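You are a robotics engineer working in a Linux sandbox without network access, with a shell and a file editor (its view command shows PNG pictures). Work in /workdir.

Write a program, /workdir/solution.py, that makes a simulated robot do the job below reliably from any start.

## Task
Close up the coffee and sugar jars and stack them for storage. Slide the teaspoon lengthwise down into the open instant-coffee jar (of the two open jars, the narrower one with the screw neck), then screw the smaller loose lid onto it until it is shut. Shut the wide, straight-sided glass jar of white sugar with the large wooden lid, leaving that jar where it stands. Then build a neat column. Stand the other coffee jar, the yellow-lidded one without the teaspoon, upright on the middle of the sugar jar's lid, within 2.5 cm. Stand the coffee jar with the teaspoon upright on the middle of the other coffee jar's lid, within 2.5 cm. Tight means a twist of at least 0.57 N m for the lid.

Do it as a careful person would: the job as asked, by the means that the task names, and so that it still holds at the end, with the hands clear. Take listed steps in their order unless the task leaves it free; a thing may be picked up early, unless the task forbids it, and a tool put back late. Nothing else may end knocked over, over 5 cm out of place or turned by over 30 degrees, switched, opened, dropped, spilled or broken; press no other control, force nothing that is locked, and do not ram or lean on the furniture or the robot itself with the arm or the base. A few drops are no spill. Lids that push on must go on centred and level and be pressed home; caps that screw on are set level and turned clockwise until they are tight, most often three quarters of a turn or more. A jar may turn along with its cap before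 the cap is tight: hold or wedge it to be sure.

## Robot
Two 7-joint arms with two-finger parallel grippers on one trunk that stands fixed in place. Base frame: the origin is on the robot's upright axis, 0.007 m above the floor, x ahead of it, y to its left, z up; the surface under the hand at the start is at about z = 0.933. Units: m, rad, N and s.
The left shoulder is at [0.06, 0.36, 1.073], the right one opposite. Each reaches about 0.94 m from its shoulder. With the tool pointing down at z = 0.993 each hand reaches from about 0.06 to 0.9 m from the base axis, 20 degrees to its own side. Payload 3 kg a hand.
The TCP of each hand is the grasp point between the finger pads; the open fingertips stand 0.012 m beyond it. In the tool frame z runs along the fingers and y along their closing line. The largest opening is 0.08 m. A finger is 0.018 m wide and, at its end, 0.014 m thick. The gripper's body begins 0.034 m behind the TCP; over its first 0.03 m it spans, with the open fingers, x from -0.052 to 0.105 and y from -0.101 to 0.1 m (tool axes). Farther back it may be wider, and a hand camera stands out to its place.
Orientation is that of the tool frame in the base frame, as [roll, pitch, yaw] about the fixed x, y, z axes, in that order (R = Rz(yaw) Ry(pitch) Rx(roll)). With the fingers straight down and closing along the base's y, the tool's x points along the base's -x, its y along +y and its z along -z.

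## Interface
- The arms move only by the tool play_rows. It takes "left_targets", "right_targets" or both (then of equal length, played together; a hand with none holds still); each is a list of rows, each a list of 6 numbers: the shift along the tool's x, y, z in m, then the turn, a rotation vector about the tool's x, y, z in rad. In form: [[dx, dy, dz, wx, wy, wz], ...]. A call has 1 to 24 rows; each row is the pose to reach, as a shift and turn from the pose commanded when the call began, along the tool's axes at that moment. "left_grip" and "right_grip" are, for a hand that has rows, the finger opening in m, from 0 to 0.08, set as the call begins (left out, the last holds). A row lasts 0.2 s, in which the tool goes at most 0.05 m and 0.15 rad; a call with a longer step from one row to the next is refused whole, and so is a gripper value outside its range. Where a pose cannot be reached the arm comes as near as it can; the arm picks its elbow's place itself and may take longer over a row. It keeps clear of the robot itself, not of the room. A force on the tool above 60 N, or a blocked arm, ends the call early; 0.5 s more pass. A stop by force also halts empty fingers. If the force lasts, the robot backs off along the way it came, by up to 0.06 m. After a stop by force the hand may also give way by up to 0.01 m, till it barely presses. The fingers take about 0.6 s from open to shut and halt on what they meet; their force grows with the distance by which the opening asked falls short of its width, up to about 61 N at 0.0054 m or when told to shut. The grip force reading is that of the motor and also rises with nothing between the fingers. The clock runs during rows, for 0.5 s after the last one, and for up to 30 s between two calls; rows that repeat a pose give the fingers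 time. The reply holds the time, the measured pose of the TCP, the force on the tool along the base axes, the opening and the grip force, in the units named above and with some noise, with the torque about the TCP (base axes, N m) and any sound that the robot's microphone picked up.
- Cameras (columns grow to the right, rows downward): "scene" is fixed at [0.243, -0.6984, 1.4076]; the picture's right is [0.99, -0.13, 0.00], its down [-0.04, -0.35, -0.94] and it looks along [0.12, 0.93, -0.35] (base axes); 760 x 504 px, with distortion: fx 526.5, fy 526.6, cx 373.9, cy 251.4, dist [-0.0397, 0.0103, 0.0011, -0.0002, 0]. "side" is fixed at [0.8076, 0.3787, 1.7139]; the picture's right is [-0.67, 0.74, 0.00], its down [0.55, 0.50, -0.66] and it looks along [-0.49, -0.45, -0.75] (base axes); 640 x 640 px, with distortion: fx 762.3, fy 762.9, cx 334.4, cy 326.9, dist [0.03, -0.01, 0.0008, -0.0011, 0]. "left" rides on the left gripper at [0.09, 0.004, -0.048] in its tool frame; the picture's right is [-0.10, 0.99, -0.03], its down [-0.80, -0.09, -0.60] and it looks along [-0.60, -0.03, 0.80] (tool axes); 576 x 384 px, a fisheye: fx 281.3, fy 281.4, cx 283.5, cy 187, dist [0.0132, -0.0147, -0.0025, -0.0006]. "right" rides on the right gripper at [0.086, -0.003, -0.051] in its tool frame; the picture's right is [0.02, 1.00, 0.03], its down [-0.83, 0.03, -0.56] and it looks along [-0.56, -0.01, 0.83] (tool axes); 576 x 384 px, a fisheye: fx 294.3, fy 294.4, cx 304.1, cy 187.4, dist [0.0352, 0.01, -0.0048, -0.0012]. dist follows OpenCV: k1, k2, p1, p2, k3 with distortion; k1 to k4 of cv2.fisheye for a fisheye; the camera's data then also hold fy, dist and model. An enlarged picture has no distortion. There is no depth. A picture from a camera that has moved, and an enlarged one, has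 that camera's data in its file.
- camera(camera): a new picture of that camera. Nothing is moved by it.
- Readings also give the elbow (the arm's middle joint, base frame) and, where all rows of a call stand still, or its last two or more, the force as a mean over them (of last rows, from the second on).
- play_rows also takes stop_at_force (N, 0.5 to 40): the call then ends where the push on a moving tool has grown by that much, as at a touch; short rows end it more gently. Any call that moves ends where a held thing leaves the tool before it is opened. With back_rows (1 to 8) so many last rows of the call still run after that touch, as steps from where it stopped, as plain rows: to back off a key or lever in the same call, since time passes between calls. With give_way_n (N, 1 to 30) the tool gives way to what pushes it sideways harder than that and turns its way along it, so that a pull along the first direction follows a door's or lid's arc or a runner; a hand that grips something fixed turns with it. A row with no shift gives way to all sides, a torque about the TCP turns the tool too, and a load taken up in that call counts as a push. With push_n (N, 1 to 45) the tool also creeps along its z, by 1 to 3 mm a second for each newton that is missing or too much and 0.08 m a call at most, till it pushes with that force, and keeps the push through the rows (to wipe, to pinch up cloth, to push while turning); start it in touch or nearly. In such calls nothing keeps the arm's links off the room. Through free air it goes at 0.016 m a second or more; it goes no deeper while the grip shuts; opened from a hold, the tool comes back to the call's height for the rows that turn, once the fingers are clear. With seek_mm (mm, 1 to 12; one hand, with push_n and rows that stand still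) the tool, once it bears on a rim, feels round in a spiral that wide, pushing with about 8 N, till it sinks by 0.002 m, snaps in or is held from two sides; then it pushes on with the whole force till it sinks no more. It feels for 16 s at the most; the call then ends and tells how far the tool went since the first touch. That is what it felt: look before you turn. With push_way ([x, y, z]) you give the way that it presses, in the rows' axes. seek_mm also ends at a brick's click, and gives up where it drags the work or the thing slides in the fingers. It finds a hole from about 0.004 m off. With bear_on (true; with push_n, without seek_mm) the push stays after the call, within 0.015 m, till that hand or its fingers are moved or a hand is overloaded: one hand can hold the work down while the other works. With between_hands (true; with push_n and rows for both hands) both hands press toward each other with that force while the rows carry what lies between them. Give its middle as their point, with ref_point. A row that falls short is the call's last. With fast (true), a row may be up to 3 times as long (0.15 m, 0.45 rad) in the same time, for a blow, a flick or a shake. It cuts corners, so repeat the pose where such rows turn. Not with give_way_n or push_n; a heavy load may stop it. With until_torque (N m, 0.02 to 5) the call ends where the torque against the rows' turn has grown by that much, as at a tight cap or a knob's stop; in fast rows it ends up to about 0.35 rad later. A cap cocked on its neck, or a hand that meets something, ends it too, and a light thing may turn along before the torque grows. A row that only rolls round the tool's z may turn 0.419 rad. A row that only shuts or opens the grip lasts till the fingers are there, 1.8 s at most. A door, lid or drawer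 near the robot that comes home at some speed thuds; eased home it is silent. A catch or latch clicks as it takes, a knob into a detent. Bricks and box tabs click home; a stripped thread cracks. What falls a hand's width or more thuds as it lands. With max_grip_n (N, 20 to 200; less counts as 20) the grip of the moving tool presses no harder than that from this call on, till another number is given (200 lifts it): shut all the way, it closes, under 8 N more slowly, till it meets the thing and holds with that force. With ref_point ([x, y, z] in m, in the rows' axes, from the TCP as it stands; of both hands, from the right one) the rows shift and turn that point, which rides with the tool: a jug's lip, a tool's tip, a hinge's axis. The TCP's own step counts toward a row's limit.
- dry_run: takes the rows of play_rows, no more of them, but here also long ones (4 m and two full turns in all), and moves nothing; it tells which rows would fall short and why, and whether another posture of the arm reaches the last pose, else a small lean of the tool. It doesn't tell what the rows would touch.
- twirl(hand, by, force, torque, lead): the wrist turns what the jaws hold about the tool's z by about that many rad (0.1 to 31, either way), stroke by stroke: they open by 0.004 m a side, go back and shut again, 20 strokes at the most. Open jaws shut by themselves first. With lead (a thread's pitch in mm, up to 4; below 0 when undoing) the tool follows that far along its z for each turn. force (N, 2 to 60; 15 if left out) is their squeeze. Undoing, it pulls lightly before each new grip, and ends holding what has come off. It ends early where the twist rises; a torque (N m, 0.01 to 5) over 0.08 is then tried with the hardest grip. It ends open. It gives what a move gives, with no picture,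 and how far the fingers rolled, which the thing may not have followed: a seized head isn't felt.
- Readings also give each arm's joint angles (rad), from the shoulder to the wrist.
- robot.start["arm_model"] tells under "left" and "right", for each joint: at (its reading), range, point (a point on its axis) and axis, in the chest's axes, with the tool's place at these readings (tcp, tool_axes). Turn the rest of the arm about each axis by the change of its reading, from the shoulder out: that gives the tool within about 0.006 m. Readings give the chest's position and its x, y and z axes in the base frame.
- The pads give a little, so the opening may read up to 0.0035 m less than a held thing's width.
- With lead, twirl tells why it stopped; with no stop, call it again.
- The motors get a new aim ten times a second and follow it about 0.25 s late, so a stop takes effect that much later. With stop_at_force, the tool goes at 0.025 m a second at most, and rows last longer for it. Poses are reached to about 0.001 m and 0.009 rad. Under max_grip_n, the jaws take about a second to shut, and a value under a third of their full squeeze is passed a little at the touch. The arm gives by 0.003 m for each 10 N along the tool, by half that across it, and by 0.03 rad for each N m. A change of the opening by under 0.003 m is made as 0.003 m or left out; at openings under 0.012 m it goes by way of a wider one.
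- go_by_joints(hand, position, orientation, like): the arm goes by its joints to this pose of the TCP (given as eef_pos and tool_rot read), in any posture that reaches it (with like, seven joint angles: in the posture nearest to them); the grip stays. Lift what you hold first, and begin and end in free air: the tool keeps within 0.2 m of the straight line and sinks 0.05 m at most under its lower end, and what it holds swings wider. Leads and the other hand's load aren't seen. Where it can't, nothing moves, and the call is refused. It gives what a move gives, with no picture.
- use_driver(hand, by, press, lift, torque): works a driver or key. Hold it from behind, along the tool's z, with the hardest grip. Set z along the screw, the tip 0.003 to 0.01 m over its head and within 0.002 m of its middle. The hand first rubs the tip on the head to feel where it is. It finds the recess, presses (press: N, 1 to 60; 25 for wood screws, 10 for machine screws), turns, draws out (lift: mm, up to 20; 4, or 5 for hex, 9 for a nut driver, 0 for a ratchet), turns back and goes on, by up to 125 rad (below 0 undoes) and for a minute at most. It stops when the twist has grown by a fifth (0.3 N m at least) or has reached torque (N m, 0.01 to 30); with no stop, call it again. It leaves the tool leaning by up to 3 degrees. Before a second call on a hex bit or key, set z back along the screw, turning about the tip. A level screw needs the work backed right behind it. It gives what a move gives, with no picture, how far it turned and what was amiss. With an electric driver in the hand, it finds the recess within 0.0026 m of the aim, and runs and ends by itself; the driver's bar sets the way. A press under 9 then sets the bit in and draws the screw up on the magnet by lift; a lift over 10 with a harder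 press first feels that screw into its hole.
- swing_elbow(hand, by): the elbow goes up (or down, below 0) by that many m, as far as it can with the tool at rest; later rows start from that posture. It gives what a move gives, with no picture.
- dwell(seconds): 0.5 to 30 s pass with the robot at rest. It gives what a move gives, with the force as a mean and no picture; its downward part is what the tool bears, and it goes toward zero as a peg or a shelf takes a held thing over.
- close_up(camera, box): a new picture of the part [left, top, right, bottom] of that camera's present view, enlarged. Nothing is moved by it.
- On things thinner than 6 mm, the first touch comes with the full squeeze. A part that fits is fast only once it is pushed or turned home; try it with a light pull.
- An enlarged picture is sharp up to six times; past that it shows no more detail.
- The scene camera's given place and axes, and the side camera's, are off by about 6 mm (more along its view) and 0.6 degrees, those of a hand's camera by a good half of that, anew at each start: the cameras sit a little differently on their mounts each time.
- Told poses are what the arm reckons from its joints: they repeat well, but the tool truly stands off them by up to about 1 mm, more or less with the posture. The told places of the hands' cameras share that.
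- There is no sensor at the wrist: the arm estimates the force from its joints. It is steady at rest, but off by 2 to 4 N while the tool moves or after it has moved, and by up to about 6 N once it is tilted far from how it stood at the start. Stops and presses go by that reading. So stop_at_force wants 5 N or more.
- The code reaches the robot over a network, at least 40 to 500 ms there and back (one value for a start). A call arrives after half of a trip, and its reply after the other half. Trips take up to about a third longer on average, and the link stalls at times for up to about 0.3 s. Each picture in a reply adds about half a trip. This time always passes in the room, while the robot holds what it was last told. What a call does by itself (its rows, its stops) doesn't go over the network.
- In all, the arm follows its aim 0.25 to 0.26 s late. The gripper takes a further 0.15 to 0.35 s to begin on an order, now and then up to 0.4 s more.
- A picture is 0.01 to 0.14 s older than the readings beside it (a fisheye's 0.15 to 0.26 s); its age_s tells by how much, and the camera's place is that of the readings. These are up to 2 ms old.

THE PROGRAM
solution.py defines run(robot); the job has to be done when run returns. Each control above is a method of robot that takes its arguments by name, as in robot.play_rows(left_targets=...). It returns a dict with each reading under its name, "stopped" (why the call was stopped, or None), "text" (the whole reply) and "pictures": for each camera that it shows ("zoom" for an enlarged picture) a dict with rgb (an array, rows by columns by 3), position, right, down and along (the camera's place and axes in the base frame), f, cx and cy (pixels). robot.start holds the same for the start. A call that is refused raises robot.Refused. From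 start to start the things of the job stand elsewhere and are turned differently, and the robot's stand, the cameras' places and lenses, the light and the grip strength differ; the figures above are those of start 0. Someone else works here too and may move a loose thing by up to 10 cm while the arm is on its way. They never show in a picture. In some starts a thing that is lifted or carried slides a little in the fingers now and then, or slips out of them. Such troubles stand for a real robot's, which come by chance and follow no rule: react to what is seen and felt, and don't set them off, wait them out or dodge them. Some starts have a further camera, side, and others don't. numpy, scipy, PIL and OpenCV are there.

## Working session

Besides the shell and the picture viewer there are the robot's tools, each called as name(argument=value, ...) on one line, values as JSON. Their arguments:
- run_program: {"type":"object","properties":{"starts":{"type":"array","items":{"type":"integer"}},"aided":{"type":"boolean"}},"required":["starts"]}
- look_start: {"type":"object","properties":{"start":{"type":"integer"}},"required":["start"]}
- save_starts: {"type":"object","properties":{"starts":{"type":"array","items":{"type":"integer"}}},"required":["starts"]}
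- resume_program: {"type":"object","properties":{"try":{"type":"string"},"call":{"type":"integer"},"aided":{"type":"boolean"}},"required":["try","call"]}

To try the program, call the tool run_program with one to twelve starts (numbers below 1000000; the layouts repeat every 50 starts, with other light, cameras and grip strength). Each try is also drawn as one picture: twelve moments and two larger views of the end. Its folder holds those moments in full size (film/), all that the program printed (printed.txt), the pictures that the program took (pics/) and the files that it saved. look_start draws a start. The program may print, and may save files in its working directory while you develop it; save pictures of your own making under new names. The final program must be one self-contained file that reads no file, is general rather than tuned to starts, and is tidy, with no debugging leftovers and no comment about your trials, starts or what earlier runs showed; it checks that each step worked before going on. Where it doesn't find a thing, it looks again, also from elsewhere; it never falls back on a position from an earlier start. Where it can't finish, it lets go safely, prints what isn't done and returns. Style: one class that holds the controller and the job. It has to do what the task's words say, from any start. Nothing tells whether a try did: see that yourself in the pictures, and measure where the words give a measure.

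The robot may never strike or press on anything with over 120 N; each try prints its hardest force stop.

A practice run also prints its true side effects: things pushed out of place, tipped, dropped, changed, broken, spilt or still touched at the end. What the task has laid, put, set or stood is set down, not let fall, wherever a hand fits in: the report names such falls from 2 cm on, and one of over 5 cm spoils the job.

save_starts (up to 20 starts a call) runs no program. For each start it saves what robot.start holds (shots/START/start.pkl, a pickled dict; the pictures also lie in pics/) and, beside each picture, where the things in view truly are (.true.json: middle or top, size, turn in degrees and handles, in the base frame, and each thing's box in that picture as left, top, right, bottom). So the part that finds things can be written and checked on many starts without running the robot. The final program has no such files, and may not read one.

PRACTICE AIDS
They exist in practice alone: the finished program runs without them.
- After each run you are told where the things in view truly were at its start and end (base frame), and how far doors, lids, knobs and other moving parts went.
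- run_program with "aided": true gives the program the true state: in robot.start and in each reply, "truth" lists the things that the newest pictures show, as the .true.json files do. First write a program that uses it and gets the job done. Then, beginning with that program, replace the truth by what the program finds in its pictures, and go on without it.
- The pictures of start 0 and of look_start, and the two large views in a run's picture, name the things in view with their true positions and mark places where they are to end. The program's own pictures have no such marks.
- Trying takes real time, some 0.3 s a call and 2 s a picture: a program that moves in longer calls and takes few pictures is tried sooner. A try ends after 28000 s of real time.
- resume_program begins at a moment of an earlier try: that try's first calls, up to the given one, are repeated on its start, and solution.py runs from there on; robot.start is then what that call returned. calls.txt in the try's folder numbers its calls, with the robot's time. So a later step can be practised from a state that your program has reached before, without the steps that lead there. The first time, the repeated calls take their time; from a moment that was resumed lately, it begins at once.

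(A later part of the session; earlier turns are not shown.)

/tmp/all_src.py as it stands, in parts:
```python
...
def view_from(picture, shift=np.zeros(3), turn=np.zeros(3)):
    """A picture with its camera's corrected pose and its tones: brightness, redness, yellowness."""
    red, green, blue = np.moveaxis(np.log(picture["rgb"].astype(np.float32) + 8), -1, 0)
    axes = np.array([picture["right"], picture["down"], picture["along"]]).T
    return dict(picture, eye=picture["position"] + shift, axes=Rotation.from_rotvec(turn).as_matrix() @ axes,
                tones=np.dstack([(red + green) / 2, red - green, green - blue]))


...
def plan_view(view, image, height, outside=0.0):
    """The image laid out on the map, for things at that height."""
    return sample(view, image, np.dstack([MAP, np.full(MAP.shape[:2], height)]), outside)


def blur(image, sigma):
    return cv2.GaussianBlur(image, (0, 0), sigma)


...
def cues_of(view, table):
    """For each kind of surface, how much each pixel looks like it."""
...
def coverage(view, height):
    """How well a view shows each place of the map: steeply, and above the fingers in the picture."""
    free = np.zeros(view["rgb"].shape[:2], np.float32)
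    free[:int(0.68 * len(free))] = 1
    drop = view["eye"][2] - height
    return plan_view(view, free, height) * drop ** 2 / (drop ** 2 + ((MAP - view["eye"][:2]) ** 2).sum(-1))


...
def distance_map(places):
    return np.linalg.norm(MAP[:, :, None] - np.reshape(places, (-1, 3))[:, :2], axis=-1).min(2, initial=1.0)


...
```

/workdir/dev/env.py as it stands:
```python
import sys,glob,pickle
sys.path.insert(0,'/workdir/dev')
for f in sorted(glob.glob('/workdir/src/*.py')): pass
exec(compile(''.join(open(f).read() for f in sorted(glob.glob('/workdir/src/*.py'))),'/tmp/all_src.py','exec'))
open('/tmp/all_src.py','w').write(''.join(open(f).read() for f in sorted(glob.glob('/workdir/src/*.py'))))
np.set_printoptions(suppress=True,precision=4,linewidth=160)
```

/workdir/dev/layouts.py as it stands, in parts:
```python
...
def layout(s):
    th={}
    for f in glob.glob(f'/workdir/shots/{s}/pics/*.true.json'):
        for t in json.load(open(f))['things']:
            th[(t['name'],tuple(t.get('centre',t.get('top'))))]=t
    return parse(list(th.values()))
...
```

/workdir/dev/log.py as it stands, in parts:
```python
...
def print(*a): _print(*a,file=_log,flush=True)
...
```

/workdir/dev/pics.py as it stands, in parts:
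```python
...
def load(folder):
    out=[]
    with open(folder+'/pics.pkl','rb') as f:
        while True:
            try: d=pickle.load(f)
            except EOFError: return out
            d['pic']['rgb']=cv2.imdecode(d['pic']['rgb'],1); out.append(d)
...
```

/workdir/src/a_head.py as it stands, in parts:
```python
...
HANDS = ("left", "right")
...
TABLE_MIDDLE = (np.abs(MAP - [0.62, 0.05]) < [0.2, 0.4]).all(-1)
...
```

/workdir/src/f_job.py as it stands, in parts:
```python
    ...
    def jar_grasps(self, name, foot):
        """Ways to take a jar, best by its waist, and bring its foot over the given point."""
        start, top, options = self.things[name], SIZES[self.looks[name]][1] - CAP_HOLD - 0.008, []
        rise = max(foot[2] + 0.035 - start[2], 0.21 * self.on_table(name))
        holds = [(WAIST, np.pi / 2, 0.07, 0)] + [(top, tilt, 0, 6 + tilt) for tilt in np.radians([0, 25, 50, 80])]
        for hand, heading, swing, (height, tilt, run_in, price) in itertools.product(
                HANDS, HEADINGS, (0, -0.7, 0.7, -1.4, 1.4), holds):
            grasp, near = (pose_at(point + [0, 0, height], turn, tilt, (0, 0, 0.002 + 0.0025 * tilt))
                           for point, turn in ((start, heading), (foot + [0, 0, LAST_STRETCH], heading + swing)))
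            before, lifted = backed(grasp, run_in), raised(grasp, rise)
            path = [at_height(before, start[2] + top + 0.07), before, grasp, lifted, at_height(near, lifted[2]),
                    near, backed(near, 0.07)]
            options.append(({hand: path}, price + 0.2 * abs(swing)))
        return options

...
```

resume_program(try="044_start3", call=140, aided=true)

```text
start 3: the program ran to its end; ended at 288 s after 39 calls; force stops 0; side effects: coffee jar/cap is still touched; coffee jar is still touched; picture: runs/051_start3/film.png
truly, at the start (base frame, m): teaspoon middle [0.399, 0.013, 0.951], turned 131.0 degrees; coffee jar top [0.316, 0.193, 0.948], turned -125.0 degrees; coffee jar middle [0.316, 0.193, 1.026], turned -125.0 degrees; glass storage jar middle [0.545, -0.123, 1.026], turned 121.0 degrees; coffee jar middle [0.715, 0.198, 1.026], turned -164.0 degrees; lid middle [0.423, -0.189, 0.957], turned -89.0 degrees; lid middle [0.715, 0.198, 1.098], turned -164.0 degrees; lid middle [0.595, 0.204, 0.957], turned -81.0 degrees
truly, at the end (base frame, m): coffee jar top [0.415, -0.115, 1.197], turned -140.0 degrees; coffee jar middle [0.417, -0.117, 1.274], turned -140.0 degrees; glass storage jar middle [0.545, -0.123, 1.026], turned 121.0 degrees; coffee jar middle [0.715, 0.198, 1.026], turned -164.0 degrees; lid middle [0.423, -0.189, 0.957], turned -89.0 degrees; lid middle [0.715, 0.198, 1.098], turned -164.0 degrees; lid middle [0.418, -0.119, 1.346], turned 40.0 degrees
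[(0, 6.7, -0.8, 0.0), (1, 5.7, -1.5, 0.0), (2, 4.5, -2.6, 0.0), (3, 3.6, -3.3, 0.0), (4, 3.6, -3.6, 0.0), (5, 3.2, -4.5, 0.0), (6, 2.9, -5.1, 1.0), (7, 3.0, -5.6, 1.0), (8, 3.4, -4.6, 1.0), (9, 2.5, -5.8, 1.0), (10, 2.9, -7.4, 2.0)]
```

save_starts(starts=[200,201,202,203,204,205,206,207,208,209,210,211,212,213,214,215,216,217,218,219])

```text
shots/200: start.pkl, pics/000_scene.true.json, pics/000_right.true.json, pics/000_left.true.json, pics/000_side.true.json
shots/201: start.pkl, pics/000_scene.true.json, pics/000_right.true.json, pics/000_left.true.json, pics/000_side.true.json
shots/202: start.pkl, pics/000_scene.true.json, pics/000_right.true.json, pics/000_left.true.json, pics/000_side.true.json
shots/203: start.pkl, pics/000_scene.true.json, pics/000_right.true.json, pics/000_left.true.json, pics/000_side.true.json
shots/204: start.pkl, pics/000_scene.true.json, pics/000_right.true.json, pics/000_left.true.json, pics/000_side.true.json
shots/205: start.pkl, pics/000_scene.true.json, pics/000_right.true.json, pics/000_left.true.json, pics/000_side.true.json
shots/206: start.pkl, pics/000_scene.true.json, pics/000_right.true.json, pics/000_left.true.json, pics/000_side.true.json
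shots/207: start.pkl, pics/000_scene.true.json, pics/000_right.true.json, pics/000_left.true.json, pics/000_side.true.json
shots/208: start.pkl, pics/000_scene.true.json, pics/000_right.true.json, pics/000_left.true.json, pics/000_side.true.json
shots/209: start.pkl, pics/000_scene.true.json, pics/000_right.true.json, pics/000_left.true.json, pics/000_side.true.json
shots/210: start.pkl, pics/000_scene.true.json, pics/000_right.true.json, pics/000_left.true.json, pics/000_side.true.json
shots/211: start.pkl, pics/000_scene.true.json, pics/000_right.true.json, pics/000_left.true.json, pics/000_side.true.json
shots/212: start.pkl, pics/000_scene.true.json, pics/000_right.true.json, pics/000_left.true.json, pics/000_side.true.json
shots/213: start.pkl, pics/000_scene.true.json, pics/000_right.true.json, pics/000_left.true.json, pics/000_side.true.json
shots/214: start.pkl, pics/000_scene.true.json, pics/000_right.true.json, pics/000_left.true.json, pics/000_side.true.json
shots/215: start.pkl, pics/000_scene.true.json, pics/000_right.true.json, pics/000_left.true.json, pics/000_side.true.json
shots/216: start.pkl, pics/000_scene.true.json, pics/000_right.true.json, pics/000_left.true.json, pics/000_side.true.json
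shots/217: start.pkl, pics/000_scene.true.json, pics/000_right.true.json, pics/000_left.true.json, pics/000_side.true.json
shots/218: start.pkl, pics/000_scene.true.json, pics/000_right.true.json, pics/000_left.true.json, pics/000_side.true.json
shots/219: start.pkl, pics/000_scene.true.json, pics/000_right.true.json, pics/000_left.true.json, pics/000_side.true.json
```

save_starts(starts=[220,221,222,223,224,225,226,227,228,229,230,231,232,233,234,235,236,237,238,239])

```text
shots/220: start.pkl, pics/000_scene.true.json, pics/000_right.true.json, pics/000_left.true.json, pics/000_side.true.json
shots/221: start.pkl, pics/000_scene.true.json, pics/000_right.true.json, pics/000_left.true.json, pics/000_side.true.json
shots/222: start.pkl, pics/000_scene.true.json, pics/000_right.true.json, pics/000_left.true.json, pics/000_side.true.json
shots/223: start.pkl, pics/000_scene.true.json, pics/000_right.true.json, pics/000_left.true.json, pics/000_side.true.json
shots/224: start.pkl, pics/000_scene.true.json, pics/000_right.true.json, pics/000_left.true.json, pics/000_side.true.json
shots/225: start.pkl, pics/000_scene.true.json, pics/000_right.true.json, pics/000_left.true.json, pics/000_side.true.json
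shots/226: start.pkl, pics/000_scene.true.json, pics/000_right.true.json, pics/000_left.true.json, pics/000_side.true.json
shots/227: start.pkl, pics/000_scene.true.json, pics/000_right.true.json, pics/000_left.true.json, pics/000_side.true.json
shots/228: start.pkl, pics/000_scene.true.json, pics/000_right.true.json, pics/000_left.true.json, pics/000_side.true.json
shots/229: start.pkl, pics/000_scene.true.json, pics/000_right.true.json, pics/000_left.true.json, pics/000_side.true.json
shots/230: start.pkl, pics/000_scene.true.json, pics/000_right.true.json, pics/000_left.true.json, pics/000_side.true.json
shots/231: start.pkl, pics/000_scene.true.json, pics/000_right.true.json, pics/000_left.true.json, pics/000_side.true.json
shots/232: start.pkl, pics/000_scene.true.json, pics/000_right.true.json, pics/000_left.true.json, pics/000_side.true.json
shots/233: start.pkl, pics/000_scene.true.json, pics/000_right.true.json, pics/000_left.true.json, pics/000_side.true.json
shots/234: start.pkl, pics/000_scene.true.json, pics/000_right.true.json, pics/000_left.true.json, pics/000_side.true.json
shots/235: start.pkl, pics/000_scene.true.json, pics/000_right.true.json, pics/000_left.true.json, pics/000_side.true.json
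shots/236: start.pkl, pics/000_scene.true.json, pics/000_right.true.json, pics/000_left.true.json, pics/000_side.true.json
shots/237: start.pkl, pics/000_scene.true.json, pics/000_right.true.json, pics/000_left.true.json, pics/000_side.true.json
shots/238: start.pkl, pics/000_scene.true.json, pics/000_right.true.json, pics/000_left.true.json, pics/000_side.true.json
shots/239: start.pkl, pics/000_scene.true.json, pics/000_right.true.json, pics/000_left.true.json, pics/000_side.true.json
```

save_starts(starts=[300,301,302,303,304,305,306,307,308,309,310,311,312,313,314,315,316,317,318,319])

```text
shots/300: start.pkl, pics/000_scene.true.json, pics/000_right.true.json, pics/000_left.true.json, pics/000_side.true.json
shots/301: start.pkl, pics/000_scene.true.json, pics/000_right.true.json, pics/000_left.true.json, pics/000_side.true.json
shots/302: start.pkl, pics/000_scene.true.json, pics/000_right.true.json, pics/000_left.true.json, pics/000_side.true.json
shots/303: start.pkl, pics/000_scene.true.json, pics/000_right.true.json, pics/000_left.true.json, pics/000_side.true.json
shots/304: start.pkl, pics/000_scene.true.json, pics/000_right.true.json, pics/000_left.true.json, pics/000_side.true.json
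shots/305: start.pkl, pics/000_scene.true.json, pics/000_right.true.json, pics/000_left.true.json, pics/000_side.true.json
shots/306: start.pkl, pics/000_scene.true.json, pics/000_right.true.json, pics/000_left.true.json, pics/000_side.true.json
shots/307: start.pkl, pics/000_scene.true.json, pics/000_right.true.json, pics/000_left.true.json, pics/000_side.true.json
shots/308: start.pkl, pics/000_scene.true.json, pics/000_right.true.json, pics/000_left.true.json, pics/000_side.true.json
shots/309: start.pkl, pics/000_scene.true.json, pics/000_right.true.json, pics/000_left.true.json, pics/000_side.true.json
shots/310: start.pkl, pics/000_scene.true.json, pics/000_right.true.json, pics/000_left.true.json, pics/000_side.true.json
shots/311: start.pkl, pics/000_scene.true.json, pics/000_right.true.json, pics/000_left.true.json, pics/000_side.true.json
shots/312: start.pkl, pics/000_scene.true.json, pics/000_right.true.json, pics/000_left.true.json, pics/000_side.true.json
shots/313: start.pkl, pics/000_scene.true.json, pics/000_right.true.json, pics/000_left.true.json, pics/000_side.true.json
shots/314: start.pkl, pics/000_scene.true.json, pics/000_right.true.json, pics/000_left.true.json, pics/000_side.true.json
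shots/315: start.pkl, pics/000_scene.true.json, pics/000_right.true.json, pics/000_left.true.json, pics/000_side.true.json
shots/316: start.pkl, pics/000_scene.true.json, pics/000_right.true.json, pics/000_left.true.json, pics/000_side.true.json
shots/317: start.pkl, pics/000_scene.true.json, pics/000_right.true.json, pics/000_left.true.json, pics/000_side.true.json
shots/318: start.pkl, pics/000_scene.true.json, pics/000_right.true.json, pics/000_left.true.json, pics/000_side.true.json
shots/319: start.pkl, pics/000_scene.true.json, pics/000_right.true.json, pics/000_left.true.json, pics/000_side.true.json
```

save_starts(starts=[320,321,322,323,324,325,326,327,328,329,330,331,332,333,334,335,336,337,338,339])

```text
shots/320: start.pkl, pics/000_scene.true.json, pics/000_right.true.json, pics/000_left.true.json, pics/000_side.true.json
shots/321: start.pkl, pics/000_scene.true.json, pics/000_right.true.json, pics/000_left.true.json, pics/000_side.true.json
shots/322: start.pkl, pics/000_scene.true.json, pics/000_right.true.json, pics/000_left.true.json, pics/000_side.true.json
shots/323: start.pkl, pics/000_scene.true.json, pics/000_right.true.json, pics/000_left.true.json, pics/000_side.true.json
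shots/324: start.pkl, pics/000_scene.true.json, pics/000_right.true.json, pics/000_left.true.json, pics/000_side.true.json
shots/325: start.pkl, pics/000_scene.true.json, pics/000_right.true.json, pics/000_left.true.json, pics/000_side.true.json
shots/326: start.pkl, pics/000_scene.true.json, pics/000_right.true.json, pics/000_left.true.json, pics/000_side.true.json
shots/327: start.pkl, pics/000_scene.true.json, pics/000_right.true.json, pics/000_left.true.json, pics/000_side.true.json
shots/328: start.pkl, pics/000_scene.true.json, pics/000_right.true.json, pics/000_left.true.json, pics/000_side.true.json
shots/329: start.pkl, pics/000_scene.true.json, pics/000_right.true.json, pics/000_left.true.json, pics/000_side.true.json
shots/330: start.pkl, pics/000_scene.true.json, pics/000_right.true.json, pics/000_left.true.json, pics/000_side.true.json
shots/331: start.pkl, pics/000_scene.true.json, pics/000_right.true.json, pics/000_left.true.json, pics/000_side.true.json
shots/332: start.pkl, pics/000_scene.true.json, pics/000_right.true.json, pics/000_left.true.json, pics/000_side.true.json
shots/333: start.pkl, pics/000_scene.true.json, pics/000_right.true.json, pics/000_left.true.json, pics/000_side.true.json
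shots/334: start.pkl, pics/000_scene.true.json, pics/000_right.true.json, pics/000_left.true.json, pics/000_side.true.json
shots/335: start.pkl, pics/000_scene.true.json, pics/000_right.true.json, pics/000_left.true.json, pics/000_side.true.json
shots/336: start.pkl, pics/000_scene.true.json, pics/000_right.true.json, pics/000_left.true.json, pics/000_side.true.json
shots/337: start.pkl, pics/000_scene.true.json, pics/000_right.true.json, pics/000_left.true.json, pics/000_side.true.json
shots/338: start.pkl, pics/000_scene.true.json, pics/000_right.true.json, pics/000_left.true.json, pics/000_side.true.json
shots/339: start.pkl, pics/000_scene.true.json, pics/000_right.true.json, pics/000_left.true.json, pics/000_side.true.json
```

```bash
cd /workdir; sed -i 's/0.002 + 0.0025 \* tilt/0.002 + 0.002 * tilt/' src/f_job.py; cat dev/surv.py dev/layouts.py; ls dev | tr '\n' ' '; sed -n '/^def roundness/,/^def /p' src/c_vision.py
```

```text
# all survey picture sets with truth: yields (label, pictures, truth{name:(x,y,yaw)}, T)
import numpy as np, itertools
from pics import allruns
def surveys(first=30,last=999,old=True):
    if old:
        from data import runs
        for s,D,L in runs():
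            yield f'o{s}',[dict(d['pic'],hand=d['hand'],tool=d['R']) for d in D if d['tag']=='survey'],{k:np.array(L[k]) for k in ('cap','full','wood','sugar','jar','spoon')},L['T']
    for r,s,D in allruns(first,last):
        S=list(itertools.takewhile(lambda d:d['tag']=='survey',D))[:6]
        if not S: continue
        tr=S[-1]['tr']
        if len(tr)<6: continue
        yield f'{r}/{s}',[d['pic'] for d in S],{k:np.r_[v[:2],np.radians(v[3])] for k,v in tr.items()},tr['sugar'][5]
        if (r,s)==(38,27):
            for k in (1,2):
                S=[d for d in D if d['tag']=='survey'][6*k:][:6]; tr=S[-1]['tr']
                yield f'{r}/{s}m{k}',[d['pic'] for d in S],{k:np.r_[v[:2],np.radians(v[3])] for k,v in tr.items()},tr['sugar'][5]
import json,pickle,glob,numpy as np
def layout(s):
    th={}
    for f in glob.glob(f'/workdir/shots/{s}/pics/*.true.json'):
        for t in json.load(open(f))['things']:
            th[(t['name'],tuple(t.get('centre',t.get('top'))))]=t
    return parse(list(th.values()))
def parse(th):
    L={'clutter':[]}
    tops=[t['top'][:2] for t in th if t['name']=='coffee jar' and 'top' in t]
    for t in th:
        if 'centre' not in t or 'size' not in t: continue
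        c=np.array(t['centre'])
        if t['name']=='teaspoon': L['spoon']=np.r_[c[:2],np.radians(t['yaw'])]
        elif t['name']=='coffee jar':
            L['jar' if any(np.hypot(*(c[:2]-p))<0.01 for p in tops) else 'full']=c[:2]
        elif t['name'].startswith('glass'): L['sugar']=c[:2]; L['T']=t['foot_top_z'][0]
        elif t['name']=='lid':
            if t['size'][0]>0.08: L['wood']=c[:2]
            elif c[2]<1.0: L['cap']=c[:2]
        else: L['clutter'].append(t)
    return L
aided.py bare.pkl base.py data.py ed.py env.py fake.py kin.py layouts.py log.py meas.py mk.sh montage.py p1.py p2.py p3.py p4.py p5.py p6.py pics.py plan1.py r1.py r10.py r11.py r12.py r13.py r2.py r3.py r4.py r5.py r6.py r7.py r8.py r9.py res.py seeing.py seg.sh show.py src_044 stress.py stress2.py surv.py t_coarse.py t_col.py t_col2.py t_find.py t_fine.py t_gap.py t_in.py t_job.py t_plan.py t_room.py t_spoon.py t_spoon2.py t_spoon3.py t_spots.py t_waist.py v_bare.py v_clut.py v_cues.py v_hang.py v_relief.py v_scenes.py v_sp3.py v_spoon.py v_sug.py v_surv.py v_tags.py why.py def roundness(view, height, inner, outer):
    """How far the edges between two radii run in circles around each place of the map."""
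    along_x, along_y = np.gradient(plan_view(view, blur(view["tones"][..., 0], 1.0), height))
    doubled = (along_x + 1j * along_y) ** 2 / (along_x ** 2 + along_y ** 2 + 0.015 ** 2)
    return np.maximum(0, patch_mean(doubled.real, ring(inner, outer), np.cos(2 * np.angle(AROUND)))
                      + patch_mean(doubled.imag, ring(inner, outer), np.sin(2 * np.angle(AROUND))))


def likeness(view, cues, look, foot):
```

```bash
cd /workdir; cat > dev/t_col3.py <<'E'
exec(open('/workdir/dev/env.py').read())
from layouts import layout
import os
rows={k:[] for k in ('sugar','wood','cap','full','saucer')}
for s in sorted(map(int,os.listdir('shots'))):
    st=pickle.load(open(f'shots/{s}/start.pkl','rb')); L=layout(s); T=L['T']
    for t in L['clutter']:
        if t['name']=='saucer': L['saucer']=np.array(t['centre'][:2])
    for h in HANDS:
        v=view_from(st['pictures'][h])
        tones, sharp = blur(v["tones"], 1.0), blur(v["tones"][..., 0], 0.6)
        rough = cv2.medianBlur(blur(np.abs(sharp - blur(sharp, 1.5)), 1.0), 5)
        middle = plan_view(v, np.dstack([tones, rough]), T, np.nan)[TABLE_MIDDLE]
        usual = np.median(middle[middle[:, 3] <= np.nanmedian(middle[:, 3])], axis=0)
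        F=np.dstack([tones,rough])-usual; C=cues_of(v,T)
        for k,z,r,cue in (('sugar',.113,.035,'grains'),('wood',.024,.035,'wood'),('cap',.026,.022,'yellow'),('full',.166,.022,'yellow'),('saucer',.01,.04,'grains')):
            if k not in L: continue
            m=distance_map(L[k])<r
            if coverage(v,T+z)[m].min()<0.5: continue
            rows[k].append([s,*np.median(plan_view(v,np.float32(F),T+z)[m],0),plan_view(v,C[cue],T+z)[m].mean()])
pickle.dump(rows,open('/tmp/rows.pkl','wb'))
for k,r in rows.items():
    r=np.array(r); print(k,len(r)); print(np.percentile(r[:,1:],[0,3,50,97,100],axis=0).T.round(3))
    print(' worst',[(int(a[0]),round(a[5],2)) for a in r[r[:,5].argsort()[:8]].tolist()])
E
time python3 dev/t_col3.py
```

```text
Traceback (most recent call last):
  File "/workdir/dev/t_col3.py", line 18, in <module>
    m=distance_map(L[k])<r
      ~~~~~~~~~~~~^^^^^^
  File "/tmp/all_src.py", line 359, in distance_map
    return np.linalg.norm(MAP[:, :, None] - np.reshape(places, (-1, 3))[:, :2], axis=-1).min(2, initial=1.0)
                                            ~~~~~~~~~~^^^^^^^^^^^^^^^^^
ValueError: cannot reshape array of size 2 into shape (3)

real	0m0.586s
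user	0m0.611s
sys	0m0.099s
```

```bash
cd /workdir && wc -l src/*.py && cat dev/t_col3.py && cat src/a_head.py
```

```text
  153 src/a_head.py
  104 src/b_arm.py
  221 src/c_vision.py
  311 src/d_motion.py
  194 src/e_look.py
  535 src/f_job.py
    4 src/g_run.py
 1522 total
exec(open('/workdir/dev/env.py').read())
from layouts import layout
import os
rows={k:[] for k in ('sugar','wood','cap','full','saucer')}
for s in sorted(map(int,os.listdir('shots'))):
    st=pickle.load(open(f'shots/{s}/start.pkl','rb')); L=layout(s); T=L['T']
    for t in L['clutter']:
        if t['name']=='saucer': L['saucer']=np.array(t['centre'][:2])
    for h in HANDS:
        v=view_from(st['pictures'][h])
        tones, sharp = blur(v["tones"], 1.0), blur(v["tones"][..., 0], 0.6)
        rough = cv2.medianBlur(blur(np.abs(sharp - blur(sharp, 1.5)), 1.0), 5)
        middle = plan_view(v, np.dstack([tones, rough]), T, np.nan)[TABLE_MIDDLE]
        usual = np.median(middle[middle[:, 3] <= np.nanmedian(middle[:, 3])], axis=0)
        F=np.dstack([tones,rough])-usual; C=cues_of(v,T)
        for k,z,r,cue in (('sugar',.113,.035,'grains'),('wood',.024,.035,'wood'),('cap',.026,.022,'yellow'),('full',.166,.022,'yellow'),('saucer',.01,.04,'grains')):
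            if k not in L: continue
            m=distance_map(L[k])<r
            if coverage(v,T+z)[m].min()<0.5: continue
            rows[k].append([s,*np.median(plan_view(v,np.float32(F),T+z)[m],0),plan_view(v,C[cue],T+z)[m].mean()])
pickle.dump(rows,open('/tmp/rows.pkl','wb'))
for k,r in rows.items():
    r=np.array(r); print(k,len(r)); print(np.percentile(r[:,1:],[0,3,50,97,100],axis=0).T.round(3))
    print(' worst',[(int(a[0]),round(a[5],2)) for a in r[r[:,5].argsort()[:8]].tolist()])
"""Put the teaspoon into the open coffee jar, close both open jars and stack the three jars.

A tool pose is (x, y, z, heading, tilt). The closing line of the fingers is always level;
heading is the compass direction of the hand's camera side, and a positive tilt leans the
fingers that way (camera side up).
"""
import contextlib
import itertools
import re
from functools import partial

import cv2
import numpy as np
from scipy.spatial.transform import Rotation

HANDS = ("left", "right")
OTHER = {"left": "right", "right": "left"}
SIDE = {"left": 1.0, "right": -1.0}
OPEN = 0.08
TIP_AHEAD, TIP_HALF_WIDTH = 0.012, 0.009
TABLE_GUESS = 0.94
CLEAR = 0.23  # least height over the table at which an empty hand moves about
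WRIST_BEHIND, WRIST_ASIDE, EASY_REACH = 0.207, 0.088, 0.69
SHOULDER_LIMIT = 1.25
HOPELESS = 100.0  # cost of a move that cannot be made

# Nominal (radius, height) of the round things: the open coffee jar, its loose cap, the full
# coffee jar, the sugar jar and its wooden lid.
SIZES = {"jar": (0.04, 0.163), "cap": (0.0328, 0.026), "full": (0.04, 0.166),
         "sugar": (0.05, 0.164), "wood": (0.05, 0.025)}
NAMES = {"wood": "wooden lid", "cap": "screw cap", "full": "full coffee jar", "sugar": "sugar jar",
         "jar": "open coffee jar", "spoon": "teaspoon"}
# Where each estimated quantity begins in the covariance: camera mounts, table height, things.
SLOT = {"left": 0, "right": 6, "table": 12, **{name: 13 + 3 * i for i, name in enumerate(NAMES)}}
# The part of each that shows a clear outline: radius, lower and upper height.
OUTLINES = {"jar": (0.0295, 0.162, 0.162), "cap": (0.0327, 0.0, 0.025), "full": (0.0327, 0.14, 0.165),
            "sugar": (0.05, 0.163, 0.163), "wood": (0.05, 0.011, 0.0235)}
# The teaspoon from the handle's end to the bowl's tip: place along it, half width, height when lying.
SPOON = np.array([(-70, 1.5, 2), (-66, 4.7, 2), (-15, 3.2, 7), (20, 2.1, 9), (23.5, 3, 9), (27, 8, 9), (33, 12, 10),
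                  (44, 14.3, 11), (54, 13, 12), (63, 9.3, 13), (70, 3, 14)]) / 1000
SPOON_LENGTH = 0.14
# The same for a shut coffee jar on its side, from its foot to the top of its cap.
FALLEN = np.array([(-70, 40, 43), (-45, 40, 43), (-15, 37, 43), (20, 40, 43), (50, 31, 42), (57, 32.7, 42),
                   (83, 32.7, 42), (83, 26, 59), (83, 14, 69), (83, 1, 72)]) / 1000
PROFILES = {"spoon": SPOON, "fallen": FALLEN}
# Least scores of a thing's likeness in the survey, and of its outline.
LIKE_ENOUGH = {"wood": 0.1, "cap": 0.2, "full": 0.2, "sugar": 0.15, "jar": 0.025, "spoon": 0.15, "fallen": 0.15}
PLAIN_ENOUGH = {"wood": 0.35, "cap": 0.4, "full": 0.42, "sugar": 0.18, "jar": 0.33, "spoon": 0.24, "fallen": 0.2}
SHIFT_PRICES = {"wood": 4, "full": 6, "jar": 10, "fallen": HOPELESS}  # what moving a thing aside has to save
LOADS = {"spoon": 0.11, "jar": 0.12, "full": 0.12}  # extra height that a held thing needs
CAP_WIDTHS = (0.061, 0.072)  # what the fingers read on a cap; the bare neck is narrower
CAP_HOLD = 0.012  # depth of the TCP under a cap's top: held higher up, a cap can catch on a pad
WAIST = 0.067  # height of a coffee jar's narrowest part over its foot
LAST_STRETCH = 0.025  # the part of the way down that a held thing goes by feel
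PITCH, STROKE = 0.004, 3.8
TIGHT, TIGHT_ENOUGH = 0.9, 0.72  # the twist aimed at, and the one that will do where the pads slip
LID_GAP, LID_SQUEEZE = 0.05, 0.008
FIRM_PUSH, MOST_PUSH = 25, 50

MAP_STEP = 0.003
SPECK = 0.07  # smaller marks on the table are stains or glare
MAP = np.dstack(np.meshgrid(np.arange(0.1, 1.0, MAP_STEP), np.arange(-0.6, 0.6, MAP_STEP), indexing="ij"))
TABLE_MIDDLE = (np.abs(MAP - [0.62, 0.05]) < [0.2, 0.4]).all(-1)
AROUND = MAP_STEP * (np.arange(-32, 33)[:, None] + 1j * np.arange(-32, 33))  # offsets on the map, as x + iy
# Where the survey looks down from: x, y and the heading that is preferred there.
VIEWPOINTS = ((0.38, 0.22, np.pi), (0.52, 0.26, np.pi / 2), (0.62, 0.08, np.pi / 2),
              (0.62, -0.1, -np.pi / 2), (0.52, -0.3, -np.pi / 2), (0.38, -0.18, np.pi))

HEADINGS, FINE_HEADINGS = (np.radians(np.arange(0, 360, step)) for step in (30, 12))
SPOTS = np.array(list(itertools.product(np.arange(0.24, 0.7, 0.02), np.arange(-0.4, 0.42, 0.02))))
MEETING_PLACES = np.array([(0.45, 0.0), (0.42, 0.12), (0.42, -0.12), (0.54, 0.04)])
LID_TILTS = np.radians([(-18, -18), (-28, -28), (-10, -28), (-28, -10), (45, 45), (45, -28), (-28, 45)])
# Grips on the spoon: turn of the camera side from the bowl, tilt and price.
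SPOON_GRIPS = ((0, 0, 0), (0, -0.26, 0.1), (0, -0.5, 0.6), (0, 0.26, 0.8),
               (np.pi, 0.3, 1.0), (np.pi, 0.52, 0.5), (np.pi, 0.76, 1.0))
# Grips on a fallen jar's cap: turn of the camera side from the cap's top, and tilt.
RAISING_GRIPS = np.radians([(0, -15), (0, -28), (180, 45), (180, 58)])

# The hand and wrist as balls (x, y, z, radius) in the tool frame.
HAND_BALLS = np.array(
    [(0, y, -0.056, 0.025) for y in np.linspace(-0.081, 0.081, 7)]
    + [(0, y, -0.083, 0.031) for y in np.linspace(-0.074, 0.074, 5)]
    + [(-0.040, 0, -0.063, 0.023), (0.092, 0, -0.065, 0.022), (0.050, 0, -0.085, 0.014),
       (0, 0.07, -0.118, 0.030), (0, -0.07, -0.118, 0.030), (0, 0, -0.13, 0.048),
       (0, 0, -0.17, 0.048), (0, 0, -0.21, 0.052), (0, 0, -0.25, 0.046)])
MAST = (0.0, 0.0, 0.09, 2.0)
FINGERS, WRIST, LINKS = 4, 21, 25  # where fingers, hand and wrist end among an arm's balls


class Trouble(Exception):
    """A step did not work out."""


class Blocked(Trouble):
    """The arms have no clear way to do a move."""


def wrap(angle):
    return (angle + np.pi) % (2 * np.pi) - np.pi


def compass(angle):
    return np.stack([np.cos(angle), np.sin(angle)], -1)


def axes_of(pose):
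    """Tool axes (as matrix columns) of one pose or many."""
    pose = np.asarray(pose, float)
    c, s = np.cos(pose[..., 3]), np.sin(pose[..., 3])
    ct, st = np.cos(pose[..., 4]), np.sin(pose[..., 4])
    return np.stack([np.stack([ct * c, ct * s, st], -1), np.stack([s, -c, 0 * c], -1),
                     np.stack([st * c, st * s, -ct], -1)], -1)


def roll_pitch_yaw(axes):
    """Fixed-axis angles of a frame, sound also where its x axis is upright."""
    yaw = np.arctan2(axes[1, 0], axes[0, 0])
    rest = Rotation.from_euler("z", -yaw).as_matrix() @ axes
    return [float(np.arctan2(-rest[1, 2], rest[1, 1])), float(np.arctan2(-rest[2, 0], rest[0, 0])), float(yaw)]


def pose_at(point, heading, tilt, in_tool=(0, 0, 0)):
    """The pose that brings the tool-frame point in_tool to the given point."""
    pose = np.array([*point, heading, tilt], float)
    pose[:3] -= axes_of(pose) @ np.asarray(in_tool, float)
    return pose


def at_height(pose, z):
    return np.array([pose[0], pose[1], z, pose[3], pose[4]])


def raised(pose, dz):
    return at_height(pose, pose[2] + dz)


def stage(paths, key):
    return {hand: path[key] for hand, path in paths.items()}


def alike(pose, other):
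    change = np.subtract(pose, other)
    return np.linalg.norm(change[:3]) < 0.04 and np.linalg.norm(wrap(change[3:])) < 0.6


def sideways(pose):
    return abs(pose[4]) > 1.5


def backed(pose, distance):
    """The pose drawn back along its own fingers."""
    return pose_at(pose[:3], pose[3], pose[4], (0, 0, distance))
```

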